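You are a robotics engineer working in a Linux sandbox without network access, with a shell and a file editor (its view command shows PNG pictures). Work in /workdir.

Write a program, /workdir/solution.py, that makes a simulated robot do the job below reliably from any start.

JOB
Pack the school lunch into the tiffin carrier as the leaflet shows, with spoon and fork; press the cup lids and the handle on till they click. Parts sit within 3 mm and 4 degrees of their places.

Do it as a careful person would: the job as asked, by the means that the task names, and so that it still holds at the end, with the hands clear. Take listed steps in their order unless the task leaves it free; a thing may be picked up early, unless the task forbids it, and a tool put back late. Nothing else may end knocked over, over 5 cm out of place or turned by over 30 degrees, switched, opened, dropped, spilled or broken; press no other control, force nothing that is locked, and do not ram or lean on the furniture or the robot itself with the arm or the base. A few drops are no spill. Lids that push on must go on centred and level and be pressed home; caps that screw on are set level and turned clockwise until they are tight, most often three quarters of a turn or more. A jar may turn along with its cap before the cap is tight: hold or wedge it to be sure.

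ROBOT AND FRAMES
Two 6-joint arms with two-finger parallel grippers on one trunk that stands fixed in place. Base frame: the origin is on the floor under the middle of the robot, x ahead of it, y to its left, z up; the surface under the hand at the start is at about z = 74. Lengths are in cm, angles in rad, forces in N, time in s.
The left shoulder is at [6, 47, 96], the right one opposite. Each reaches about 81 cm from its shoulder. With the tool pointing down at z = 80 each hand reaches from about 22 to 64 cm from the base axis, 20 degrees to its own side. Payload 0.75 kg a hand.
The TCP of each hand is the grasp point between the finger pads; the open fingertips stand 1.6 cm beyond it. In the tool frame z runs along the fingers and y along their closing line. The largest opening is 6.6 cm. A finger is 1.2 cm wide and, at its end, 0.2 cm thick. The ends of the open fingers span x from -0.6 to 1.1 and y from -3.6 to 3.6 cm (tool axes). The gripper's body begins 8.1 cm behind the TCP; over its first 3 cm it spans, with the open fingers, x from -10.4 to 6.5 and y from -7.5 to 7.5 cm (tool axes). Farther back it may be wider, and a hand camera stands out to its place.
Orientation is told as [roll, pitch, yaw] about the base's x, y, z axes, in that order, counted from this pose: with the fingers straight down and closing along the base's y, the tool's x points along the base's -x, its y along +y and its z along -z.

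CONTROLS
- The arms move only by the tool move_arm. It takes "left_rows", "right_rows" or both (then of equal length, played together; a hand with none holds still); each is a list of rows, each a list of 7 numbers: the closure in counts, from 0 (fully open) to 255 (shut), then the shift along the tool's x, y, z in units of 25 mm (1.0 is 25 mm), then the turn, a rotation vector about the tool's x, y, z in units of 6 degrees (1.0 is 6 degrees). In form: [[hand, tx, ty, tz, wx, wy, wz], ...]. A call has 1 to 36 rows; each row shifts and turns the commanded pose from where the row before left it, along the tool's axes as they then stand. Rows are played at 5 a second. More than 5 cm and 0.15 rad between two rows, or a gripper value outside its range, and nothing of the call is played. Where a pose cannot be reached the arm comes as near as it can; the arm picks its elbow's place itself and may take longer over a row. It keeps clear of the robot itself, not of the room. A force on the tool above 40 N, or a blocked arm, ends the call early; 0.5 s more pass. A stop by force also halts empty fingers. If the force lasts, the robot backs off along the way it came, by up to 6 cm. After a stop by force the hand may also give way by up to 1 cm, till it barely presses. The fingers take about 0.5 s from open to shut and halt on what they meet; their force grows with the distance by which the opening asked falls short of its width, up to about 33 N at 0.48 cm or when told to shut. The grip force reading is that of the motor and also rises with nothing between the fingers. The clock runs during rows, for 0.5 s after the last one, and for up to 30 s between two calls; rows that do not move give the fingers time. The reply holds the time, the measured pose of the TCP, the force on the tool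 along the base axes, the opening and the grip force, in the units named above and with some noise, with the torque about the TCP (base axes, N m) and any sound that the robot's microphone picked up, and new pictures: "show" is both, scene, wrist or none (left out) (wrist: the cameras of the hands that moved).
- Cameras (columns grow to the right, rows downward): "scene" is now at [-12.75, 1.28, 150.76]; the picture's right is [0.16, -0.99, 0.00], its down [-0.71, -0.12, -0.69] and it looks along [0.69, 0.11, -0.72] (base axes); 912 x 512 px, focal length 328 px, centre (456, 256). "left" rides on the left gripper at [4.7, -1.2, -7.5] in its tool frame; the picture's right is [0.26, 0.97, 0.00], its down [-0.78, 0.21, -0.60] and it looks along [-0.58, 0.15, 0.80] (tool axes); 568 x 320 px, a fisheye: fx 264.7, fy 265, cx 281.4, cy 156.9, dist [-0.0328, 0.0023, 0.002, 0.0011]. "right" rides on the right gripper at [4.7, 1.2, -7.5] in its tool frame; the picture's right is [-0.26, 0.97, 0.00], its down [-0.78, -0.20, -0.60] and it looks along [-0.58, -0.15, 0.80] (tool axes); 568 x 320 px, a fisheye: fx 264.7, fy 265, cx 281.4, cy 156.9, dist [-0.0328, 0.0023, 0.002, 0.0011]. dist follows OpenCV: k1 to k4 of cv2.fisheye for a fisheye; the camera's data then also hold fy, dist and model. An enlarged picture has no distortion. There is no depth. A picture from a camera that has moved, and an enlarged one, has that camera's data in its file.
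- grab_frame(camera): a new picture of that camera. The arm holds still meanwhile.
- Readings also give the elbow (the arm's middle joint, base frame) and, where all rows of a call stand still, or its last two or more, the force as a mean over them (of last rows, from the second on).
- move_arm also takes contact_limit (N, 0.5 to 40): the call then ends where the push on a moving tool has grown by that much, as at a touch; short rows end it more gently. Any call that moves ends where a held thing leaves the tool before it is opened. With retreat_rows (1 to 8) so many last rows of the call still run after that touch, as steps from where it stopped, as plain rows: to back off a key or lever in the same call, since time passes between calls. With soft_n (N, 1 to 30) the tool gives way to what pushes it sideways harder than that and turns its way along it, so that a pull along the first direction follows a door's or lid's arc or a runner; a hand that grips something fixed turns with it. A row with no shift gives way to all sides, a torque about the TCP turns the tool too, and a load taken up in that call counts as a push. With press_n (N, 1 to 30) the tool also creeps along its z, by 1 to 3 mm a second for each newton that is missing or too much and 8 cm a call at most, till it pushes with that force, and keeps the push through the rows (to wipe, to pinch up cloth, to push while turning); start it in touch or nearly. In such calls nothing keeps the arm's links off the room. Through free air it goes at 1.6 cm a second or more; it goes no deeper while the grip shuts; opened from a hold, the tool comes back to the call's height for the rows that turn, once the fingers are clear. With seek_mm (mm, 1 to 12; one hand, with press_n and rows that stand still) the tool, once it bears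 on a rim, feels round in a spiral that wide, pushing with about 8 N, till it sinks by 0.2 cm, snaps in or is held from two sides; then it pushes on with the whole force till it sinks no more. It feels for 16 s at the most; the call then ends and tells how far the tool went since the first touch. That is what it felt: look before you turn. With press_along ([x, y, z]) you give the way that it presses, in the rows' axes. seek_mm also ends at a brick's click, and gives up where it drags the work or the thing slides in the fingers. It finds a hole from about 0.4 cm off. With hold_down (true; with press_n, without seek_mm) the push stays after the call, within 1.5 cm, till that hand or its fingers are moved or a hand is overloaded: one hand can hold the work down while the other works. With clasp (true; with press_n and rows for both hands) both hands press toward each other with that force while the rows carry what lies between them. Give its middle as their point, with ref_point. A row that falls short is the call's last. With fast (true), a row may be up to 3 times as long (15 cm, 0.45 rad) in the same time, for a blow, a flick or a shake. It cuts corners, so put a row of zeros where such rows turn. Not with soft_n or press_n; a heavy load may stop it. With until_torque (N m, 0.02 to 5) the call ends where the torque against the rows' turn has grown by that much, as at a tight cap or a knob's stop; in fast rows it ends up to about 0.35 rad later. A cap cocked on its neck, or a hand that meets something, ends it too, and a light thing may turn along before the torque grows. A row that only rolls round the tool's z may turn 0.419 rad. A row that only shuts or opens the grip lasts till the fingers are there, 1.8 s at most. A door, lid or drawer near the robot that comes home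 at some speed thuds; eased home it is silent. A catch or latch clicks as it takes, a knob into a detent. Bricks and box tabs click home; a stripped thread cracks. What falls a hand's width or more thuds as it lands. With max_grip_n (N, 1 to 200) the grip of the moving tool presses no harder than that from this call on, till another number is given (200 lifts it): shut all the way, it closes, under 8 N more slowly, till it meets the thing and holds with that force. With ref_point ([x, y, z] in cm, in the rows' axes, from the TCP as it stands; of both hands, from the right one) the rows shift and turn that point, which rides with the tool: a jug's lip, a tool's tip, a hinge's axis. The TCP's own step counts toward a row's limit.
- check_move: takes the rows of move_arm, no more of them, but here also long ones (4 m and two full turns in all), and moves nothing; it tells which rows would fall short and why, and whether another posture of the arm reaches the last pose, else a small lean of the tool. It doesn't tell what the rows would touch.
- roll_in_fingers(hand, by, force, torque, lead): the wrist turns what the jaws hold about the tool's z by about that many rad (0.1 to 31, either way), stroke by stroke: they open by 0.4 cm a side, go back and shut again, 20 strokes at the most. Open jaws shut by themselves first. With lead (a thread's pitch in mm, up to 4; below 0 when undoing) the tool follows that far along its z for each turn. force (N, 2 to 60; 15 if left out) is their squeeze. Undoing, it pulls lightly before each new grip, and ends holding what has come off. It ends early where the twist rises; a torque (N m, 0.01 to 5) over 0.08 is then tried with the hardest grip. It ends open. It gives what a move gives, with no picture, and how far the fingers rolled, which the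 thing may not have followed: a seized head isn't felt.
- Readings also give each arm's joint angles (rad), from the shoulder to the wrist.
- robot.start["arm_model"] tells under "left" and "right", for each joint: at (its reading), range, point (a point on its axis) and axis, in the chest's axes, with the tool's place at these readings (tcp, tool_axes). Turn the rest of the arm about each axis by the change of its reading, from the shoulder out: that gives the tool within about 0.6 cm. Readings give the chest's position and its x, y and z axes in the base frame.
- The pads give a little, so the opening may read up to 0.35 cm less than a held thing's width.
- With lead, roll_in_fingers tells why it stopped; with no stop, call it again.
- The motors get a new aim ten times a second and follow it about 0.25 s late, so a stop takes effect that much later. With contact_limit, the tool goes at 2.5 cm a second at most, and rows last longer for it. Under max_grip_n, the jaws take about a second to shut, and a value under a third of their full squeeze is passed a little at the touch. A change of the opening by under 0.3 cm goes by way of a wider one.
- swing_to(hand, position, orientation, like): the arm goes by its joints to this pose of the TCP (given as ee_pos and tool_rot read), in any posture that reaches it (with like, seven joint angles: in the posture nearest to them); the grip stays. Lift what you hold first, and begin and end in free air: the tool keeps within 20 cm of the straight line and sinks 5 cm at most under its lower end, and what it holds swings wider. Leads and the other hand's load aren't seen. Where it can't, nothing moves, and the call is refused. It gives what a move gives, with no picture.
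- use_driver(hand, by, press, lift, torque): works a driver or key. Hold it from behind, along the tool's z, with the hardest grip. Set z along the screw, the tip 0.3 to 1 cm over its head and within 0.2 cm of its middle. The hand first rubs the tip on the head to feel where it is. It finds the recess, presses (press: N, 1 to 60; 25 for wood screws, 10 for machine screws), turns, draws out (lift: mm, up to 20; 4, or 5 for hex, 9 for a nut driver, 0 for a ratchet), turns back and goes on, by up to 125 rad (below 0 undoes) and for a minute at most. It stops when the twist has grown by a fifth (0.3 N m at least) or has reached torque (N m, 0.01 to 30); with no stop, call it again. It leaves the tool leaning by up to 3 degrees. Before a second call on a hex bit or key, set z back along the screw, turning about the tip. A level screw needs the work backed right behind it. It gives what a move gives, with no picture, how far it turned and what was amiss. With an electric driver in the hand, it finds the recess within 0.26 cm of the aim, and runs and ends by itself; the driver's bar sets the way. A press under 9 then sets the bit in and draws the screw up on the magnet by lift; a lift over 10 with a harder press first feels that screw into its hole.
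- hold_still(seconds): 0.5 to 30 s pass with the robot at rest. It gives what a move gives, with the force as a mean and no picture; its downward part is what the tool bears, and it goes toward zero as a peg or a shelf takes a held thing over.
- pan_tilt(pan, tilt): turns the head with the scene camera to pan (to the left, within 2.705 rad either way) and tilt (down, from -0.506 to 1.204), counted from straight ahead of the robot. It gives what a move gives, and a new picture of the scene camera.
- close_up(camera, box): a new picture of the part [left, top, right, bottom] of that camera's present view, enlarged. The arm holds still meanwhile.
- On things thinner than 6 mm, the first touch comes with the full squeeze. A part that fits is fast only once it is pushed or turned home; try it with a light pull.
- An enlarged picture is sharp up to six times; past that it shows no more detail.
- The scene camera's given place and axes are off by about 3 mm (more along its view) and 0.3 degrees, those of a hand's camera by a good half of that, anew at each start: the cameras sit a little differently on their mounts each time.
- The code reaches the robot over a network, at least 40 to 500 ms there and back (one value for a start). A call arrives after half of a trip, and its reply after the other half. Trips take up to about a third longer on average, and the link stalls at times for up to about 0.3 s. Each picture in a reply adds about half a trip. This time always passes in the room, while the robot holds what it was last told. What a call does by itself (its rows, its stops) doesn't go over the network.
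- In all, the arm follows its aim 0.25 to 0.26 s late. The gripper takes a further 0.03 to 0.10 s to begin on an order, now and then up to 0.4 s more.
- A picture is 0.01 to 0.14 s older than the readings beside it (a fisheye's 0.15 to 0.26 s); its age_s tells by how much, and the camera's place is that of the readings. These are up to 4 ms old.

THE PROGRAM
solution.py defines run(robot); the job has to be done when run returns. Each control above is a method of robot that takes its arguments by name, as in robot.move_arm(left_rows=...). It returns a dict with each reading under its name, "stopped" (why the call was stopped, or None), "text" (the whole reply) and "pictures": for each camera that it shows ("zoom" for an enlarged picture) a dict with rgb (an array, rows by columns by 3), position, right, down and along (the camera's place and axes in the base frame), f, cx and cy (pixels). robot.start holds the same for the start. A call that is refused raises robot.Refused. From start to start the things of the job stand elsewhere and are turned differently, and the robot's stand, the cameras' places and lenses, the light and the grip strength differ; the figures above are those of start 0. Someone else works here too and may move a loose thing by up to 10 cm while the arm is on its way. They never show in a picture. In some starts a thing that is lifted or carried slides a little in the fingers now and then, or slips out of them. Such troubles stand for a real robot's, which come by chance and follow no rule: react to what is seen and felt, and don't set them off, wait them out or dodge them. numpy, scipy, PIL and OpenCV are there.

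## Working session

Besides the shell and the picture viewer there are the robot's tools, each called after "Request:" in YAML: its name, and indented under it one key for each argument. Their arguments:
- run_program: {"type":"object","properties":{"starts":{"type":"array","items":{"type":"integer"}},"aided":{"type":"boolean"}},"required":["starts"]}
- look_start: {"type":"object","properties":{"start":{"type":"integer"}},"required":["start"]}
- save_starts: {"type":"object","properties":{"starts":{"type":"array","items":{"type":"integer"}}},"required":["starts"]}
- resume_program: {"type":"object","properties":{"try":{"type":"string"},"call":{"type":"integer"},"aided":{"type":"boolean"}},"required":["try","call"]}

Start 0 reads:
t: 0.0
left_ee_pos: [34.55, 23.54, 108.61]
left_tool_rot: [0.012, 0.016, -0.002]
left_force: [0.1, 0.4, 0.2]
left_ft_torque: [-0.01, 0.04, -0.04]
left_finger_gap: 6.6
left_finger_force: 0.0
left_joint angles: [0.688, 0.052, 0.0, 1.419, 0.0, 1.689, 0.684]
left_elbow: [11.87, 42.06, 125.9]
right_ee_pos: [34.89, -4.69, 98.72]
right_tool_rot: [-0.019, 0.01, 0.007]
right_force: [-0.9, -0.6, 0.9]
right_ft_torque: [-0.02, -0.04, -0.01]
right_finger_gap: 6.62
right_finger_force: 0.1
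right_joint angles: [0.972, 0.592, 0.0, 0.941, -0.002, 1.632, 0.963]
right_elbow: [18.08, -29.02, 117.56]
chest position: [0.0, -0.0, 96.01]
chest axes: [[1.0, 0.0004, 0.0], [-0.0004, 1.0, 0.0], [0.0, 0.0, 1.0]]
head pan, tilt: [0.161, 0.803]
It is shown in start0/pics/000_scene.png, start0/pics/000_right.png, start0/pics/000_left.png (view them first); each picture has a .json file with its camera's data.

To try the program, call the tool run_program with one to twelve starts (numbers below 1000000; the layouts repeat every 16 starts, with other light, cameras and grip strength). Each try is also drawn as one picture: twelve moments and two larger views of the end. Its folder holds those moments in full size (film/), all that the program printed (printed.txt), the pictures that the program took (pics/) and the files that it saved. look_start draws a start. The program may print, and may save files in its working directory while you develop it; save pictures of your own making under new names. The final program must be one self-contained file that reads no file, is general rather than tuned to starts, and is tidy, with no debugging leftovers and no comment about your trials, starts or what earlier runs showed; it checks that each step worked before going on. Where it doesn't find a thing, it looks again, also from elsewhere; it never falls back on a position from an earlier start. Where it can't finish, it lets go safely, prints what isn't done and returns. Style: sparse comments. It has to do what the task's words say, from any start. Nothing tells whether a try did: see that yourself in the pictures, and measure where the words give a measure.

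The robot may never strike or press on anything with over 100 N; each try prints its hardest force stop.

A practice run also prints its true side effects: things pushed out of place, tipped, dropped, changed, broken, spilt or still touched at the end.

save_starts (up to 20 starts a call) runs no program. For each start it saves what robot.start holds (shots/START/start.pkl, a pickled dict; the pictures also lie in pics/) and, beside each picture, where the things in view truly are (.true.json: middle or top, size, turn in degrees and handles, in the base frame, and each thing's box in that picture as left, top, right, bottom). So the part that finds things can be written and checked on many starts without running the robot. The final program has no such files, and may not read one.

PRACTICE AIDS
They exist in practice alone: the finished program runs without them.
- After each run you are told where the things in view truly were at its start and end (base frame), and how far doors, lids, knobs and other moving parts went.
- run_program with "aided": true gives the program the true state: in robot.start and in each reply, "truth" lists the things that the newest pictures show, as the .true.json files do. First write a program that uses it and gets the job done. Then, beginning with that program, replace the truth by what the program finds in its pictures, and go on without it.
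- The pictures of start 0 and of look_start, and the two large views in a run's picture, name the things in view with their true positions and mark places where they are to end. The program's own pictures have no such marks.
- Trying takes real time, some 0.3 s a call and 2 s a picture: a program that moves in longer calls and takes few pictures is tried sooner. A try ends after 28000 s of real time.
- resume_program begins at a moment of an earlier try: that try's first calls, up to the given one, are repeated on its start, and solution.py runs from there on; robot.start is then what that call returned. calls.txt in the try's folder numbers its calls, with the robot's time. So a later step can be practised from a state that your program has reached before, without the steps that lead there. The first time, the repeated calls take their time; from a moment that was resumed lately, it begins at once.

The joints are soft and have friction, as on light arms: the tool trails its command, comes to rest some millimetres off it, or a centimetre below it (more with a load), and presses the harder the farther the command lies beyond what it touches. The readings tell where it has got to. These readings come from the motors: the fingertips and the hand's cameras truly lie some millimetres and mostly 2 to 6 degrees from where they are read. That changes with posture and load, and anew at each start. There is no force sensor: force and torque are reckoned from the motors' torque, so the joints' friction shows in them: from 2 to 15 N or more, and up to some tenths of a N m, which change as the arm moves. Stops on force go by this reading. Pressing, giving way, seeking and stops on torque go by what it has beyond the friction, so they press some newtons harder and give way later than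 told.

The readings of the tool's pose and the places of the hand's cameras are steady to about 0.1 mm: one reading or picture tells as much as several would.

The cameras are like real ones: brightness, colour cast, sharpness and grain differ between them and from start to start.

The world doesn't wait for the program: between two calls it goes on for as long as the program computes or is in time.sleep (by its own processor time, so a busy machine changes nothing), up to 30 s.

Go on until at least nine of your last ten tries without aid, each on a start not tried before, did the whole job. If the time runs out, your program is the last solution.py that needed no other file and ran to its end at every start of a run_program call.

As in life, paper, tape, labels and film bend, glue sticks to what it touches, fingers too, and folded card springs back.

```bash
cd /workdir && ls -laR . | head -50 && for f in start0/pics/*.json; do echo $f; cat $f; echo; done; nproc; free -g; python3 -V; pip list 2>/dev/null
```

```text
.:
total 16
drwxr-xr-x  4 agent agent 4096 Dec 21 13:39 .
drwxr-xr-x 22 root  root  4096 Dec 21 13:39 ..
drwxr-xr-x  2 agent agent 4096 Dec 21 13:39 pics
drwxr-xr-x  3 agent agent 4096 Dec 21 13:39 start0

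./pics:
total 8
drwxr-xr-x 2 agent agent 4096 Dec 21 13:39 .
drwxr-xr-x 4 agent agent 4096 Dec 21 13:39 ..

./start0:
total 12
drwxr-xr-x 3 agent agent 4096 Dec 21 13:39 .
drwxr-xr-x 4 agent agent 4096 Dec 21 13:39 ..
drwxr-xr-x 2 agent agent 4096 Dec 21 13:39 pics

./start0/pics:
total 1080
drwxr-xr-x 2 agent agent   4096 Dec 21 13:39 .
drwxr-xr-x 3 agent agent   4096 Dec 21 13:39 ..
-rw-r--r-- 1 agent agent    267 Jan  1  1970 000_left.json
-rw-r--r-- 1 agent agent 261080 Jan  1  1970 000_left.png
-rw-r--r-- 1 agent agent    272 Jan  1  1970 000_right.json
-rw-r--r-- 1 agent agent 248173 Jan  1  1970 000_right.png
-rw-r--r-- 1 agent agent    195 Jan  1  1970 000_scene.json
-rw-r--r-- 1 agent agent 572985 Jan  1  1970 000_scene.png
start0/pics/000_left.json
{"position": [30.0, 22.27, 116.23], "right": [-0.2552, 0.9667, 0.0164], "down": [0.7847, 0.1972, 0.5876], "along": [0.5648, 0.1628, -0.809], "f": 264.7, "cx": 281.4, "cy": 156.9, "fy": 265.0, "dist": [-0.0328, 0.0023, 0.002, 0.0011], "model": "fisheye", "age_s": 0.2}
start0/pics/000_right.json
{"position": [30.27, -3.27, 106.25], "right": [0.2472, 0.9687, -0.0219], "down": [0.7831, -0.1863, 0.5932], "along": [0.5706, -0.1639, -0.8048], "f": 264.7, "cx": 281.4, "cy": 156.9, "fy": 265.0, "dist": [-0.0328, 0.0023, 0.002, 0.0011], "model": "fisheye", "age_s": 0.18}
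start0/pics/000_scene.json
{"position": [-12.75, 1.28, 150.76], "right": [0.1606, -0.987, 0.0], "down": [-0.7098, -0.1155, -0.6949], "along": [0.6859, 0.1116, -0.7191], "f": 328.4, "cx": 456.0, "cy": 256.0, "age_s": 0.024}
2
               total        used        free      shared  buff/cache   available
Mem:               3           0           3           0           0           3
Swap:              0           0           0
Python 3.13.15
```

View /workdir/start0/pics/000_scene.png

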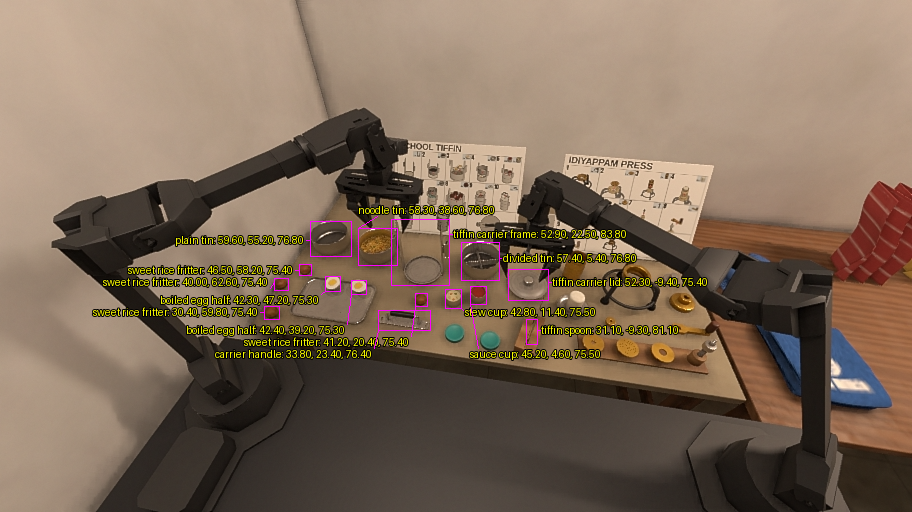

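View /workdir/start0/pics/000_right.png

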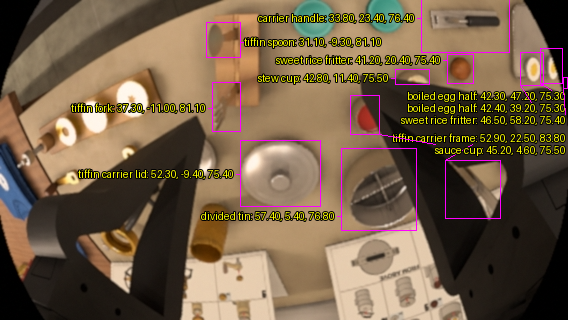

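View /workdir/start0/pics/000_left.png

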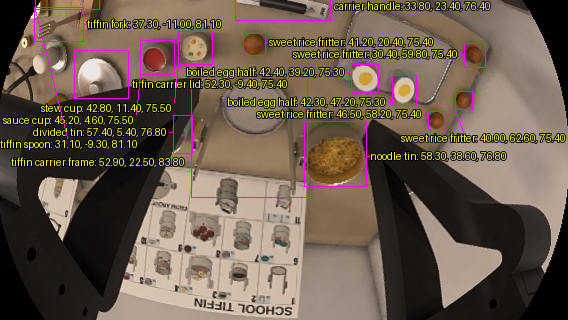

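Request:
save_starts:
  starts: [0,1,2,3,4,5,6,7,8,9,10,11,12,13,14,15]

```text
shots/0: start.pkl, pics/000_scene.true.json, pics/000_right.true.json, pics/000_left.true.json
shots/1: start.pkl, pics/000_scene.true.json, pics/000_right.true.json, pics/000_left.true.json
shots/2: start.pkl, pics/000_scene.true.json, pics/000_right.true.json, pics/000_left.true.json
shots/3: start.pkl, pics/000_scene.true.json, pics/000_right.true.json, pics/000_left.true.json
shots/4: start.pkl, pics/000_scene.true.json, pics/000_right.true.json, pics/000_left.true.json
shots/5: start.pkl, pics/000_scene.true.json, pics/000_right.true.json, pics/000_left.true.json
shots/6: start.pkl, pics/000_scene.true.json, pics/000_right.true.json, pics/000_left.true.json
shots/7: start.pkl, pics/000_scene.true.json, pics/000_right.true.json, pics/000_left.true.json
shots/8: start.pkl, pics/000_scene.true.json, pics/000_right.true.json, pics/000_left.true.json
shots/9: start.pkl, pics/000_scene.true.json, pics/000_right.true.json, pics/000_left.true.json
shots/10: start.pkl, pics/000_scene.true.json, pics/000_right.true.json, pics/000_left.true.json
shots/11: start.pkl, pics/000_scene.true.json, pics/000_right.true.json, pics/000_left.true.json
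shots/12: start.pkl, pics/000_scene.true.json, pics/000_right.true.json, pics/000_left.true.json
shots/13: start.pkl, pics/000_scene.true.json, pics/000_right.true.json, pics/000_left.true.json
shots/14: start.pkl, pics/000_scene.true.json, pics/000_right.true.json, pics/000_left.true.json
shots/15: start.pkl, pics/000_scene.true.json, pics/000_right.true.json, pics/000_left.true.json
```

```bash
cd /workdir && python3 -c "
import numpy, scipy, cv2, PIL
print(numpy.__version__, scipy.__version__, cv2.__version__, PIL.__version__)
"; python3 -c "import matplotlib" ; python3 -c "import sklearn"; python3 -c "import torch"; which gcc; ls shots shots/0 shots/0/pics
```

```text
2.3.5 1.16.1 4.12.0 12.3.0
shots:
0
1
10
11
12
13
14
15
2
3
4
5
6
7
8
9

shots/0:
pics
start.pkl

shots/0/pics:
000_left.json
000_left.png
000_left.true.json
000_right.json
000_right.png
000_right.true.json
000_scene.json
000_scene.png
000_scene.true.jsonTraceback (most recent call last):
  File "<string>", line 1, in <module>
    import matplotlib
ModuleNotFoundError: No module named 'matplotlib'
Traceback (most recent call last):
  File "<string>", line 1, in <module>
    import sklearn
ModuleNotFoundError: No module named 'sklearn'
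Traceback (most recent call last):
  File "<string>", line 1, in <module>
    import torch
ModuleNotFoundError: No module named 'torch'
which: no gcc in (/usr/local/sbin:/usr/local/bin:/usr/sbin:/usr/bin:/sbin:/bin)
```

```bash
cd /workdir && cat shots/0/pics/000_scene.true.json; echo; python3 -c "
import pickle
s=pickle.load(open('shots/0/start.pkl','rb'))
def show(d,ind=0):
    for k,v in d.items():
        if isinstance(v,dict):
            print(' '*ind,k); show(v,ind+2)
        else:
            r=repr(v) if not hasattr(v,'shape') or v.size<20 else str(v.shape)
            print(' '*ind,k,r[:1500])
show(s)
"
```

```text
{"time_s": 0.0, "things": [{"name": "tiffin carrier frame", "centre": [52.9, 22.5, 83.8], "size": [16.3, 11.7, 19.7], "yaw": -90.0, "tilt": 0, "foot_top_z": [74.0, 93.7], "box": [391, 219, 449, 285]}, {"name": "noodle tin", "centre": [58.3, 38.6, 76.8], "size": [11.7, 11.7, 5.6], "yaw": 89.0, "tilt": 0, "foot_top_z": [74.0, 79.6], "box": [358, 228, 397, 265]}, {"name": "plain tin", "centre": [59.6, 55.2, 76.8], "size": [11.7, 11.7, 5.6], "yaw": 147.0, "tilt": 0, "foot_top_z": [74.0, 79.6], "box": [310, 221, 351, 256]}, {"name": "divided tin", "centre": [57.4, 5.4, 76.8], "size": [11.7, 11.7, 5.6], "yaw": 107.0, "tilt": 0, "foot_top_z": [74.0, 79.6], "box": [461, 242, 499, 280]}, {"name": "tiffin carrier lid", "centre": [52.3, -9.4, 75.4], "size": [11.7, 11.7, 2.8], "yaw": 86.0, "tilt": 0, "foot_top_z": [74.0, 76.8], "box": [508, 269, 548, 300]}, {"name": "boiled egg half", "centre": [42.3, 47.2, 75.3], "size": [5.1, 4.1, 1.9], "yaw": -154.0, "tilt": 0, "foot_top_z": [74.4, 76.3], "box": [325, 276, 340, 291]}, {"name": "boiled egg half", "centre": [42.4, 39.2, 75.3], "size": [5.1, 4.1, 1.9], "yaw": 56.0, "tilt": 0, "foot_top_z": [74.4, 76.3], "box":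 [351, 280, 366, 294]}, {"name": "sweet rice fritter", "centre": [40.0, 62.6, 75.4], "size": [3.5, 3.5, 2.9], "yaw": 105.0, "tilt": 0, "foot_top_z": [74.0, 76.9], "box": [274, 278, 288, 290]}, {"name": "sweet rice fritter", "centre": [41.2, 20.4, 75.4], "size": [3.5, 3.5, 2.9], "yaw": 0.0, "tilt": 0, "foot_top_z": [74.0, 76.9], "box": [415, 293, 427, 306]}, {"name": "sweet rice fritter", "centre": [46.5, 58.2, 75.4], "size": [3.5, 3.5, 2.9], "yaw": -89.0, "tilt": 0, "foot_top_z": [74.0, 76.9], "box": [299, 264, 311, 275]}, {"name": "sweet rice fritter", "centre": [30.4, 59.8, 75.4], "size": [3.5, 3.5, 2.9], "yaw": -15.0, "tilt": 0, "foot_top_z": [74.0, 76.9], "box": [264, 306, 279, 319]}, {"name": "stew cup", "centre": [42.8, 11.4, 75.5], "size": [4.4, 4.4, 3.1], "yaw": 167.0, "tilt": 0, "foot_top_z": [74.0, 77.1], "box": [445, 289, 461, 308]}, {"name": "sauce cup", "centre": [45.2, 4.6, 75.5], "size": [4.4, 4.4, 3.1], "yaw": 92.0, "tilt": 0, "foot_top_z": [74.0, 77.1], "box": [470, 286, 486, 304]}, {"name": "tiffin spoon", "centre": [31.1, -9.3, 81.1], "size": [0.5, 2.8, 13.0], "yaw": -105.0, "tilt": 2, "foot_top_z": [74.6, 87.6], "box": [526, 319, 537, 344]}, {"name": "tiffin fork", "centre": [37.3, -11.0, 81.1], "size": [0.3, 2.2, 13.0], "yaw": -105.0, "tilt": 2, "foot_top_z": [74.6, 87.6]}, {"name": "carrier handle", "centre": [33.8, 23.4, 76.4], "size": [13.8, 2.6, 4.8], "yaw": -90.0, "tilt": 0, "foot_top_z": [74.0, 78.8], "box": [378, 310, 430, 330]}]}
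 stopped None
 text 't: 0.0\nleft_ee_pos: [34.55, 23.54, 108.61]\nleft_tool_rot: [0.012, 0.016, -0.002]\nleft_force: [0.1, 0.4, 0.2]\nleft_ft_torque: [-0.01, 0.04, -0.04]\nleft_finger_gap: 6.6\nleft_finger_force: 0.0\nleft_joint angles: [0.688, 0.052, 0.0, 1.419, 0.0, 1.689, 0.684]\nleft_elbow: [11.87, 42.06, 125.9]\nright_ee_pos: [34.89, -4.69, 98.72]\nright_tool_rot: [-0.019, 0.01, 0.007]\nright_force: [-0.9, -0.6, 0.9]\nright_ft_torque: [-0.02, -0.04, -0.01]\nright_finger_gap: 6.62\nright_finger_force: 0.1\nright_joint angles: [0.972, 0.592, 0.0, 0.941, -0.002, 1.632, 0.963]\nright_elbow: [18.08, -29.02, 117.56]\nchest position: [0.0, -0.0, 96.01]\nchest axes: [[1.0, 0.0004, 0.0], [-0.0004, 1.0, 0.0], [0.0, 0.0, 1.0]]\nhead pan, tilt: [0.161, 0.803]'
 t 0.0
 left_ee_pos [34.55, 23.54, 108.61]
 left_tool_rot [0.012, 0.016, -0.002]
 left_force [0.1, 0.4, 0.2]
 left_ft_torque [-0.01, 0.04, -0.04]
 left_finger_gap 6.6
 left_finger_force 0.0
 left_joint angles [0.688, 0.052, 0.0, 1.419, 0.0, 1.689, 0.684]
 left_elbow [11.87, 42.06, 125.9]
 right_ee_pos [34.89, -4.69, 98.72]
 right_tool_rot [-0.019, 0.01, 0.007]
 right_force [-0.9, -0.6, 0.9]
 right_ft_torque [-0.02, -0.04, -0.01]
 right_finger_gap 6.62
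 right_finger_force 0.1
 right_joint angles [0.972, 0.592, 0.0, 0.941, -0.002, 1.632, 0.963]
 right_elbow [18.08, -29.02, 117.56]
 chest position [0.0, -0.0, 96.01]
 chest axes [[1.0, 0.0004, 0.0], [-0.0004, 1.0, 0.0], [0.0, 0.0, 1.0]]
 head pan, tilt [0.161, 0.803]
 pictures
   scene
     position array([-12.75,   1.28, 150.76])
     right array([ 0.1606, -0.987 ,  0.    ])
     down array([-0.7098, -0.1155, -0.6949])
     along array([ 0.6859,  0.1116, -0.7191])
     f 328.4
     cx 456.0
     cy 256.0
     age_s 0.024
     rgb (512, 912, 3)
   right
     position array([ 30.27,  -3.27, 106.25])
     right array([ 0.2472,  0.9687, -0.0219])
     down array([ 0.7831, -0.1863,  0.5932])
     along array([ 0.5706, -0.1639, -0.8048])
     f 264.7
     cx 281.4
     cy 156.9
     fy 265.0
     dist array([-0.0328,  0.0023,  0.002 ,  0.0011])
     model 'fisheye'
     age_s 0.18
     rgb (320, 568, 3)
   left
     position array([ 30.  ,  22.27, 116.23])
     right array([-0.2552,  0.9667,  0.0164])
     down array([0.7847, 0.1972, 0.5876])
     along array([ 0.5648,  0.1628, -0.809 ])
     f 264.7
     cx 281.4
     cy 156.9
     fy 265.0
     dist array([-0.0328,  0.0023,  0.002 ,  0.0011])
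     model 'fisheye'
     age_s 0.2
     rgb (320, 568, 3)
 arm_model
   left
     at [0.68731, 0.05288, 0.0, 1.41983, 0.0007, 1.69018, 0.68434]
     range [[-3.05433, 3.05433], [-1.81514, 1.22173], [0.0, 0.0], [0.03491, 3.10669], [-3.05433, 3.05433], [-1.8326, 2.19911], [-3.05433, 3.05433]]
     point [[6.0, 47.0, -4.8], [6.0, 47.0, 0.0], [6.0, 47.0, 0.0], [11.82, 42.22, 29.64], [27.21, 29.59, 31.6], [34.9, 23.28, 32.58], [34.73, 23.42, 22.11]]
     axis [[0.0, 0.0, -1.0], [0.6344, 0.773, 0.0], [0.0, 0.0, 0.0], [0.6344, 0.773, 0.0], [-0.7693, 0.6313, -0.098], [0.6344, 0.773, -0.0006], [0.0168, -0.0129, 0.9998]]
     slides [False, False, False, False, False, False, False]
     tcp [34.57, 23.54, 12.61]
     tool_axes [[-0.9999, 0.002, 0.016], [0.0022, 0.9999, 0.0129], [-0.016, 0.0129, -0.9998]]
   right
     at [0.97232, 0.59202, 0.0, 0.94143, -0.00175, 1.63118, 0.96412]
     range [[-3.05433, 3.05433], [-1.81514, 1.22173], [0.0, 0.0], [0.03491, 3.10669], [-3.05433, 3.05433], [-1.8326, 2.19911], [-3.05433, 3.05433]]
     point [[6.0, -47.0, -4.81], [6.0, -47.0, 0.0], [6.0, -47.0, 0.0], [18.22, -29.09, 21.57], [29.48, -12.57, 22.32], [35.11, -4.32, 22.69], [34.99, -4.53, 12.22]]
     axis [[0.0, 0.0, 1.0], [-0.8262, 0.5634, 0.0], [0.0, 0.0, 0.0], [-0.8262, 0.5634, 0.0], [0.563, 0.8256, 0.0374], [-0.8261, 0.5635, -0.0018], [-0.0115, -0.02, -0.9997]]
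     slides [False, False, False, False, False, False, False]
     tcp [34.88, -4.72, 2.72]
     tool_axes [[-0.9999, -0.0072, 0.0108], [-0.0074, 0.9998, -0.0199], [-0.0107, -0.02, -0.9997]]
```

```bash
cd /workdir && python3 -c "
from PIL import Image
for g in range(4):
    M=Image.new('RGB',(1824,1024))
    for i in range(4):
        M.paste(Image.open(f'shots/{g*4+i}/pics/000_scene.png'),((i%2)*912,(i//2)*512))
    M.save(f'pics/m{g}.png')
"
```

```text
(no output)
```

View /workdir/pics/m0.png

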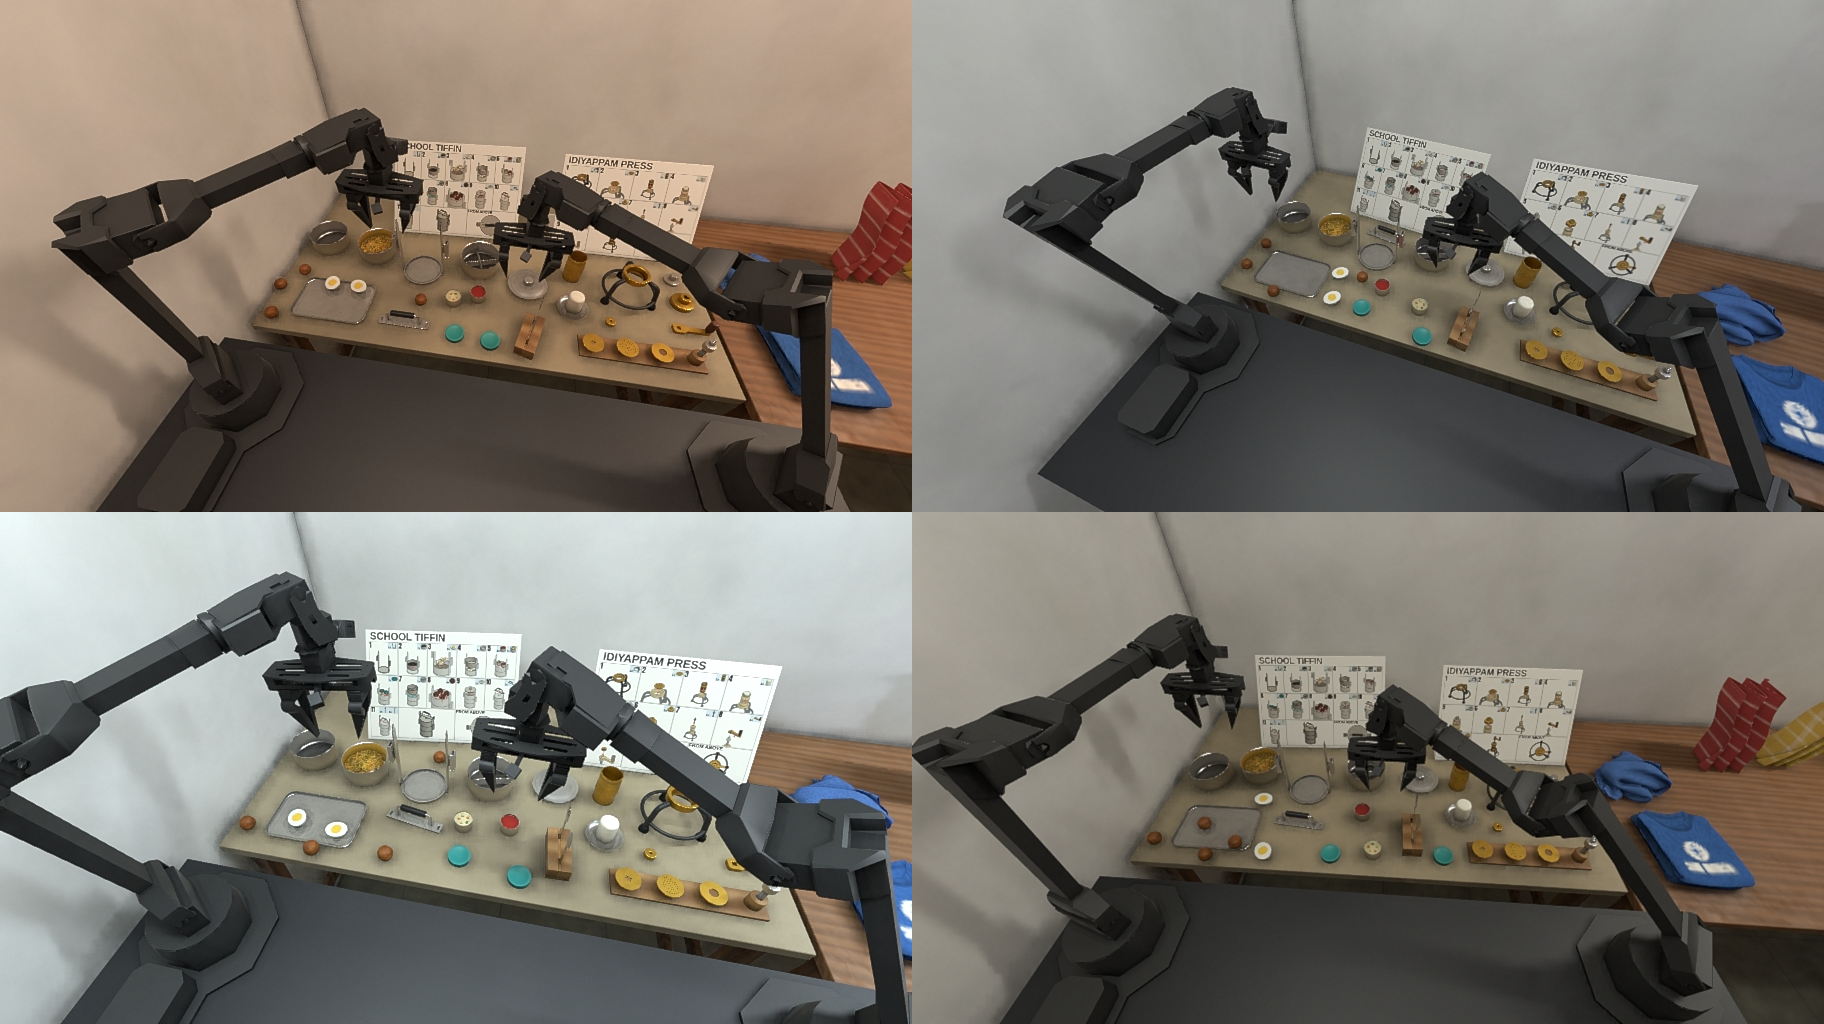

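View /workdir/pics/m1.png

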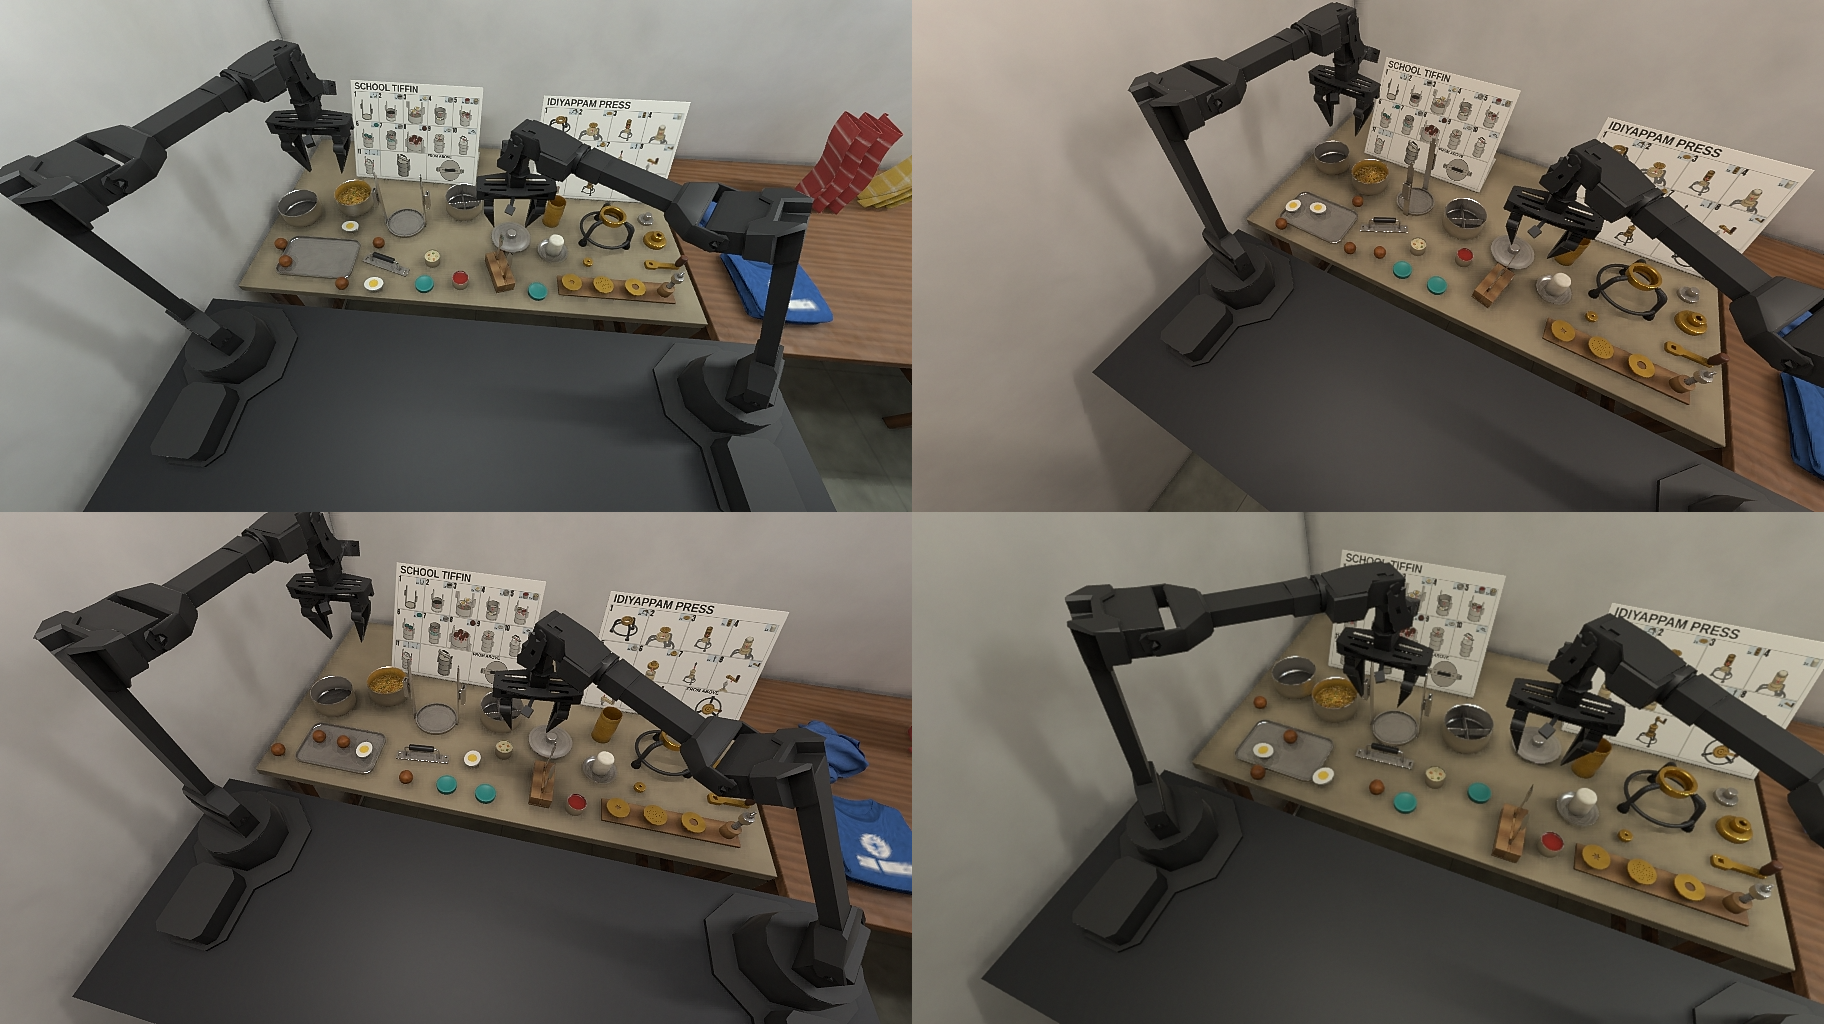

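```bash
cd /workdir && python3 -c "
import json,pickle
for s in range(16):
    T={}
    for c in ['scene','left','right']:
        for t in json.load(open(f'shots/{s}/pics/000_{c}.true.json'))['things']:
            T[(t['name'],tuple(t['centre']))]=t
    st=pickle.load(open(f'shots/{s}/start.pkl','rb'))
    print('--',s, st['left_ee_pos'],st['right_ee_pos'],st['head pan, tilt'],st['pictures']['scene']['position'],st['pictures']['scene']['f'],st['pictures']['left']['f'],st['chest position'], st['arm_model']['left']['point'][1])
    print('; '.join(f\"{k[0].replace('tiffin ','').replace('sweet rice ','').replace('boiled ','').replace('carrier ','')} {t['centre'][0]},{t['centre'][1]},{t['centre'][2]} y{t['yaw']:.0f}\" for k,t in sorted(T.items())))
"
```

```text
-- 0 [34.55, 23.54, 108.61] [34.89, -4.69, 98.72] [0.161, 0.803] [-12.75   1.28 150.76] 328.4 264.7 [0.0, -0.0, 96.01] [6.0, 47.0, 0.0]
egg half 42.3,47.2,75.3 y-154; egg half 42.4,39.2,75.3 y56; handle 33.8,23.4,76.4 y-90; divided tin 57.4,5.4,76.8 y107; noodle tin 58.3,38.6,76.8 y89; plain tin 59.6,55.2,76.8 y147; sauce cup 45.2,4.6,75.5 y92; stew cup 42.8,11.4,75.5 y167; fritter 30.4,59.8,75.4 y-15; fritter 40.0,62.6,75.4 y105; fritter 41.2,20.4,75.4 y0; fritter 46.5,58.2,75.4 y-89; frame 52.9,22.5,83.8 y-90; lid 52.3,-9.4,75.4 y86; fork 37.3,-11.0,81.1 y-105; spoon 31.1,-9.3,81.1 y-105
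-- 1 [35.13, 44.72, 106.96] [35.1, -0.77, 98.64] [0.332, 0.834] [-13.23   2.57 150.52] 313.5 264.7 [0.0, -0.01, 96.01] [6.0, 47.0, 0.0]
egg half 32.4,29.3,75.0 y-40; egg half 41.7,30.6,75.0 y130; handle 62.5,22.2,76.4 y81; divided tin 57.9,5.5,76.8 y110; noodle tin 57.8,38.8,76.8 y85; plain tin 58.9,55.3,76.8 y63; sauce cup 40.6,16.8,75.5 y106; stew cup 37.7,4.9,75.5 y55; fritter 29.1,46.6,75.4 y128; fritter 35.6,60.1,75.4 y-78; fritter 42.7,23.8,75.4 y-112; fritter 45.5,59.2,75.4 y-29; frame 52.9,22.5,83.8 y-90; lid 58.0,-11.4,75.4 y94; fork 38.0,-8.4,81.1 y-99; spoon 31.7,-7.3,81.1 y-99
-- 2 [30.48, 28.77, 111.51] [28.72, -1.27, 106.22] [0.201, 0.796] [-12.78   1.62 150.82] 398.5 264.7 [-0.03, 0.01, 96.0] [6.0, 47.0, 0.0]
egg half 34.5,38.4,75.3 y-90; egg half 35.9,48.8,75.3 y-148; handle 41.7,22.0,76.4 y-100; divided tin 56.4,5.9,76.8 y104; noodle tin 55.1,38.8,76.8 y94; plain tin 57.8,54.4,76.8 y83; sauce cup 43.8,-0.3,75.5 y78; stew cup 42.6,10.3,75.5 y68; fritter 29.2,42.3,75.6 y97; fritter 31.1,25.8,75.4 y-62; fritter 32.7,60.1,75.4 y-64; fritter 63.2,20.8,75.4 y-119; frame 52.9,22.5,83.8 y-90; lid 59.3,-10.5,75.4 y102; fork 41.4,-11.6,81.1 y-88; spoon 35.0,-11.8,81.1 y-88
-- 3 [43.3, 37.22, 106.74] [35.1, 0.03, 98.58] [0.061, 0.787] [-12.59   0.5  150.88] 331.1 264.7 [-0.0, -0.0, 96.0] [6.0, 47.0, 0.0]
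egg half 30.5,30.1,75.0 y-145; egg half 47.3,34.8,75.0 y-93; handle 40.6,23.1,76.4 y85; divided tin 59.1,5.7,76.8 y106; noodle tin 59.5,38.7,76.8 y89; plain tin 56.0,53.4,76.8 y98; sauce cup 44.4,5.8,75.5 y37; stew cup 32.7,2.2,75.5 y-165; fritter 28.8,44.6,75.4 y18; fritter 32.5,60.0,75.4 y-30; fritter 32.6,38.1,75.9 y105; fritter 37.8,48.5,75.8 y-54; frame 52.9,22.5,83.8 y-90; lid 59.4,-11.0,75.4 y88; fork 41.1,-8.0,81.1 y-89; spoon 34.7,-8.1,81.1 y-89
-- 4 [38.74, 32.5, 107.09] [34.49, -6.72, 98.7] [0.089, 0.939] [-13.39   0.65 149.71] 322.7 264.7 [0.01, -0.0, 96.01] [6.0, 47.0, 0.0]
egg half 29.5,26.8,75.0 y-84; egg half 48.9,38.9,75.0 y88; handle 36.6,25.3,76.4 y73; divided tin 61.1,5.1,76.8 y102; noodle tin 59.8,40.2,76.8 y87; plain tin 53.7,55.7,76.8 y93; sauce cup 32.7,3.8,75.5 y-47; stew cup 39.2,12.3,75.5 y-173; fritter 29.1,35.5,75.4 y-84; fritter 34.5,53.3,75.8 y-73; fritter 40.6,57.3,75.6 y-60; fritter 43.7,28.9,75.4 y-165; frame 52.9,22.5,83.8 y-90; lid 50.0,-10.0,75.4 y91; fork 39.6,-5.8,81.1 y-72; spoon 33.5,-7.8,81.1 y-72
-- 5 [41.71, 41.06, 106.06] [34.79, -4.93, 98.85] [0.508, 0.953] [-14.37   3.52 149.6 ] 332.5 264.7 [-0.01, -0.01, 96.01] [6.0, 47.0, 0.0]
egg half 36.4,58.3,75.3 y-5; egg half 39.3,51.2,75.3 y98; handle 43.2,30.6,76.4 y-63; divided tin 55.6,11.2,76.8 y114; noodle tin 57.9,43.6,76.8 y-84; plain tin 60.1,59.5,76.8 y1; sauce cup 43.6,6.5,75.5 y90; stew cup 40.9,18.9,75.5 y89; fritter 29.2,57.5,75.6 y84; fritter 31.5,35.3,75.4 y-62; fritter 34.2,27.4,75.4 y-70; fritter 48.1,42.5,75.4 y95; frame 57.6,27.2,83.8 y175; lid 52.7,-4.5,75.4 y95; fork 41.9,-4.0,81.1 y-104; spoon 35.7,-2.4,81.1 y-104
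-- 6 [43.03, 38.05, 106.93] [35.09, -1.81, 98.67] [0.223, 0.956] [-13.64   1.6  149.59] 359.0 264.7 [0.01, 0.02, 95.99] [6.0, 47.0, 0.0]
egg half 37.2,38.0,75.3 y-179; egg half 41.1,10.1,75.0 y167; handle 39.6,23.1,76.4 y-84; divided tin 57.9,5.5,76.8 y110; noodle tin 60.4,39.4,76.8 y90; plain tin 52.9,53.4,76.8 y91; sauce cup 33.4,-16.2,75.5 y-153; stew cup 45.9,2.7,75.5 y66; fritter 32.0,25.1,75.4 y-6; fritter 32.6,60.4,75.4 y-36; fritter 38.7,44.6,75.8 y49; fritter 39.0,51.7,75.8 y-73; frame 53.6,23.1,83.8 y-88; lid 52.4,-9.0,75.4 y90; fork 40.6,-8.2,81.1 y-90; spoon 34.2,-8.2,81.1 y-90
-- 7 [36.45, 20.51, 101.68] [34.35, -7.59, 101.22] [0.377, 0.915] [-13.75   2.74 149.89] 409.4 264.7 [0.01, 0.01, 96.0] [6.0, 47.0, 0.0]
egg half 33.1,32.4,75.0 y-26; egg half 34.4,48.6,75.3 y-99; handle 43.9,21.6,76.4 y-85; divided tin 57.9,5.5,76.8 y110; noodle tin 55.5,39.5,76.8 y85; plain tin 59.5,53.3,76.8 y89; sauce cup 34.3,-17.3,75.5 y-151; stew cup 42.0,8.7,75.5 y61; fritter 28.7,46.9,75.4 y178; fritter 34.8,20.1,75.4 y14; fritter 40.9,45.0,75.8 y-60; fritter 48.9,58.4,75.4 y64; frame 54.1,22.6,83.8 y-89; lid 61.2,-11.2,75.4 y89; fork 37.2,-9.5,81.1 y-89; spoon 30.8,-9.6,81.1 y-89
-- 8 [38.26, 26.5, 102.06] [35.06, -2.76, 98.78] [0.497, 0.937] [-14.24   3.5  149.73] 415.1 264.7 [0.02, 0.01, 96.0] [6.0, 47.0, 0.0]
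egg half 35.8,36.7,75.3 y130; egg half 37.7,27.0,75.0 y108; handle 33.5,19.2,76.4 y-9; divided tin 61.2,6.7,76.8 y101; noodle tin 57.1,39.4,76.8 y97; plain tin 56.1,54.3,76.8 y96; sauce cup 34.5,-14.8,75.5 y72; stew cup 44.4,8.5,75.5 y98; fritter 30.7,28.9,75.4 y103; fritter 33.7,45.7,75.8 y143; fritter 41.4,60.2,75.4 y-141; fritter 46.9,38.8,75.4 y-102; frame 50.7,22.1,83.8 y6; lid 52.7,-9.2,75.4 y89; fork 42.0,-8.1,81.1 y-91; spoon 35.6,-8.0,81.1 y-91
-- 9 [29.04, 20.46, 110.6] [35.1, -0.44, 98.57] [0.396, 0.876] [-13.61   2.97 150.19] 381.1 264.7 [0.0, 0.01, 96.02] [6.0, 47.0, 0.0]
egg half 32.2,58.9,75.0 y-87; egg half 40.9,38.4,75.3 y-90; handle 41.9,19.7,76.4 y86; divided tin 58.3,5.9,76.8 y108; noodle tin 57.2,39.5,76.8 y91; plain tin 53.1,55.5,76.8 y89; sauce cup 35.6,-15.0,75.5 y-68; stew cup 39.1,7.9,75.5 y-9; fritter 32.3,29.7,75.4 y-78; fritter 34.6,43.4,75.8 y-18; fritter 40.9,51.6,75.8 y-130; fritter 65.7,52.9,75.4 y-105; frame 55.7,23.4,83.8 y-89; lid 60.4,-9.7,75.4 y91; fork 40.6,-7.8,81.1 y-102; spoon 34.3,-6.4,81.1 y-102
-- 10 [32.75, 26.12, 108.66] [28.63, -2.79, 103.3] [0.278, 0.984] [-13.91   1.94 149.39] 391.7 264.7 [-0.01, -0.01, 96.01] [6.0, 47.0, 0.0]
egg half 31.5,62.1,75.0 y62; egg half 39.1,59.7,75.0 y174; handle 42.0,14.3,76.4 y-114; divided tin 56.7,6.2,76.8 y101; noodle tin 57.9,40.2,76.8 y87; plain tin 53.8,55.8,76.8 y112; sauce cup 36.8,-15.6,75.5 y128; stew cup 30.2,20.9,75.5 y-18; fritter 28.4,44.9,75.4 y92; fritter 32.7,28.8,75.4 y70; fritter 40.4,32.6,75.6 y9; fritter 42.4,26.6,75.4 y-11; frame 53.5,23.1,83.8 y-91; lid 54.4,-9.9,75.4 y92; fork 40.8,-6.2,81.1 y-91; spoon 34.4,-6.0,81.1 y-91
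-- 11 [36.7, 29.46, 104.46] [28.47, -4.3, 104.63] [0.438, 0.881] [-13.77   3.25 150.15] 355.6 264.7 [0.01, -0.0, 96.0] [6.0, 47.0, 0.0]
egg half 37.3,16.8,75.0 y-161; egg half 70.5,21.0,75.0 y-76; handle 44.2,19.7,76.4 y90; divided tin 62.7,5.8,76.8 y106; noodle tin 62.2,40.3,76.8 y90; plain tin 61.4,55.1,76.8 y99; sauce cup 39.9,-14.4,75.5 y29; stew cup 36.8,28.7,75.5 y113; fritter 41.8,44.2,75.8 y-158; fritter 45.8,36.0,75.9 y-96; fritter 46.4,61.5,75.4 y-128; fritter 52.1,37.7,75.4 y-31; frame 57.5,23.2,83.8 y-92; lid 63.3,-11.4,75.4 y94; fork 43.7,-7.3,81.1 y-95; spoon 37.3,-6.7,81.1 y-95
-- 12 [31.5, 27.64, 110.04] [35.05, -2.12, 98.64] [0.522, 0.929] [-14.29   3.68 149.79] 319.6 264.7 [-0.0, 0.02, 96.0] [6.0, 47.0, 0.0]
egg half 34.9,40.9,75.3 y-105; egg half 40.9,38.4,75.3 y-90; handle 40.8,21.9,76.4 y-81; divided tin 57.9,5.5,76.8 y110; noodle tin 59.0,39.6,76.8 y85; plain tin 58.0,55.5,76.8 y92; sauce cup 40.0,-0.8,75.5 y59; stew cup 41.0,9.2,75.5 y-133; fritter 31.1,22.7,75.4 y43; fritter 31.6,29.5,75.4 y177; fritter 36.6,51.0,75.8 y154; fritter 39.1,59.9,75.4 y160; frame 52.9,22.5,83.8 y-90; lid 57.7,-10.8,75.4 y91; fork 39.8,-9.1,81.1 y-69; spoon 33.8,-11.4,81.1 y-69
-- 13 [33.95, 36.46, 101.29] [28.73, -0.79, 103.7] [0.147, 0.918] [-13.32   1.09 149.87] 320.7 264.7 [0.01, 0.0, 96.01] [6.0, 47.0, 0.0]
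egg half 36.6,60.5,75.0 y47; egg half 39.0,45.4,75.3 y-180; handle 36.5,24.2,76.4 y-81; divided tin 59.7,6.3,76.8 y115; noodle tin 58.4,37.2,76.8 y110; plain tin 55.4,54.1,76.8 y93; sauce cup 46.2,11.2,75.5 y88; stew cup 29.4,23.9,75.5 y93; fritter 28.7,45.8,75.4 y88; fritter 29.2,59.6,75.4 y-48; fritter 32.8,52.0,75.8 y-94; fritter 34.1,38.0,75.8 y-138; frame 52.2,22.0,83.8 y1; lid 59.8,-10.8,75.4 y84; fork 41.8,-7.2,81.1 y-107; spoon 35.7,-5.2,81.1 y-107
-- 14 [32.77, 32.03, 105.01] [28.72, 0.78, 101.61] [0.141, 0.869] [-13.05   1.09 150.25] 358.0 264.7 [-0.01, 0.0, 96.01] [6.0, 47.0, 0.0]
egg half 34.1,45.0,75.3 y-73; egg half 35.8,59.7,75.0 y-9; handle 32.0,25.1,76.4 y78; divided tin 51.0,6.7,76.8 y92; noodle tin 57.5,39.4,76.8 y92; plain tin 58.8,54.9,76.8 y-64; sauce cup 39.3,8.9,75.5 y35; stew cup 39.2,19.9,75.5 y3; fritter 28.7,38.5,75.4 y-94; fritter 39.0,28.8,75.4 y31; fritter 41.4,53.4,75.8 y37; fritter 45.4,60.2,75.4 y-146; frame 52.9,22.5,83.8 y-90; lid 52.3,-7.9,75.4 y81; fork 39.6,-7.3,81.1 y-94; spoon 33.2,-6.9,81.1 y-94
-- 15 [41.19, 29.5, 102.91] [28.7, -1.15, 103.76] [0.503, 0.93] [-14.23   3.55 149.78] 323.7 264.7 [-0.02, -0.01, 96.0] [6.0, 47.0, 0.0]
egg half 31.2,25.0,75.0 y145; egg half 41.1,39.8,75.3 y-87; handle 40.2,25.0,76.4 y-73; divided tin 57.9,5.5,76.8 y110; noodle tin 56.3,40.4,76.8 y88; plain tin 56.1,55.7,76.8 y98; sauce cup 31.0,-17.7,75.5 y-171; stew cup 45.2,10.0,75.5 y69; fritter 29.2,42.7,75.6 y-39; fritter 34.4,61.8,75.4 y-10; fritter 35.7,44.8,75.8 y-87; fritter 39.4,52.8,75.8 y100; frame 52.9,22.5,83.8 y-90; lid 55.8,-9.5,75.4 y94; fork 41.3,-4.5,81.1 y-68; spoon 35.4,-6.9,81.1 y-68
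```

```bash
cd /workdir && cat > solution.py <<'EOF'
import numpy as np, pickle
def run(robot):
    print(dir(robot))
    print(robot.start.get('truth'))
    r = robot.swing_to(hand='right', position=[35,-35,105], orientation=[0,0,0])
    print(r['text'])
    r = robot.swing_to(hand='left', position=[30,55,110], orientation=[0,0,0])
    print(r['text'])
    r = robot.pan_tilt(pan=0.25, tilt=0.70)
    p = r['pictures']['scene']
    def px(P):
        d = np.array(P)-p['position']
        return p['cx']+p['f']*(d@p['right'])/(d@p['along']), p['cy']+p['f']*(d@p['down'])/(d@p['along'])
    def zoom(P,w,h=None):
        u,v = px(P); h = h or w*512/912
        z = robot.close_up(camera='scene', box=[int(u-w/2),int(v-h/2),int(u+w/2),int(v+h/2)])
        q=z['pictures']['zoom']
        print(z['text'], q['rgb'].shape, q['f'], q['cx'], q['cy'], q['along'])
    zoom([78,18,90],230)
    zoom([78,28,96],100)
    zoom([78,8,96],100)
    zoom([75,28,84],100)
    zoom([75,8,84],100)
    zoom([53,22,82],152)
    zoom([40,0,78],152)
    zoom([40,25,78],152)
    zoom([50,50,78],152)
EOF
```

```text
(no output)
```

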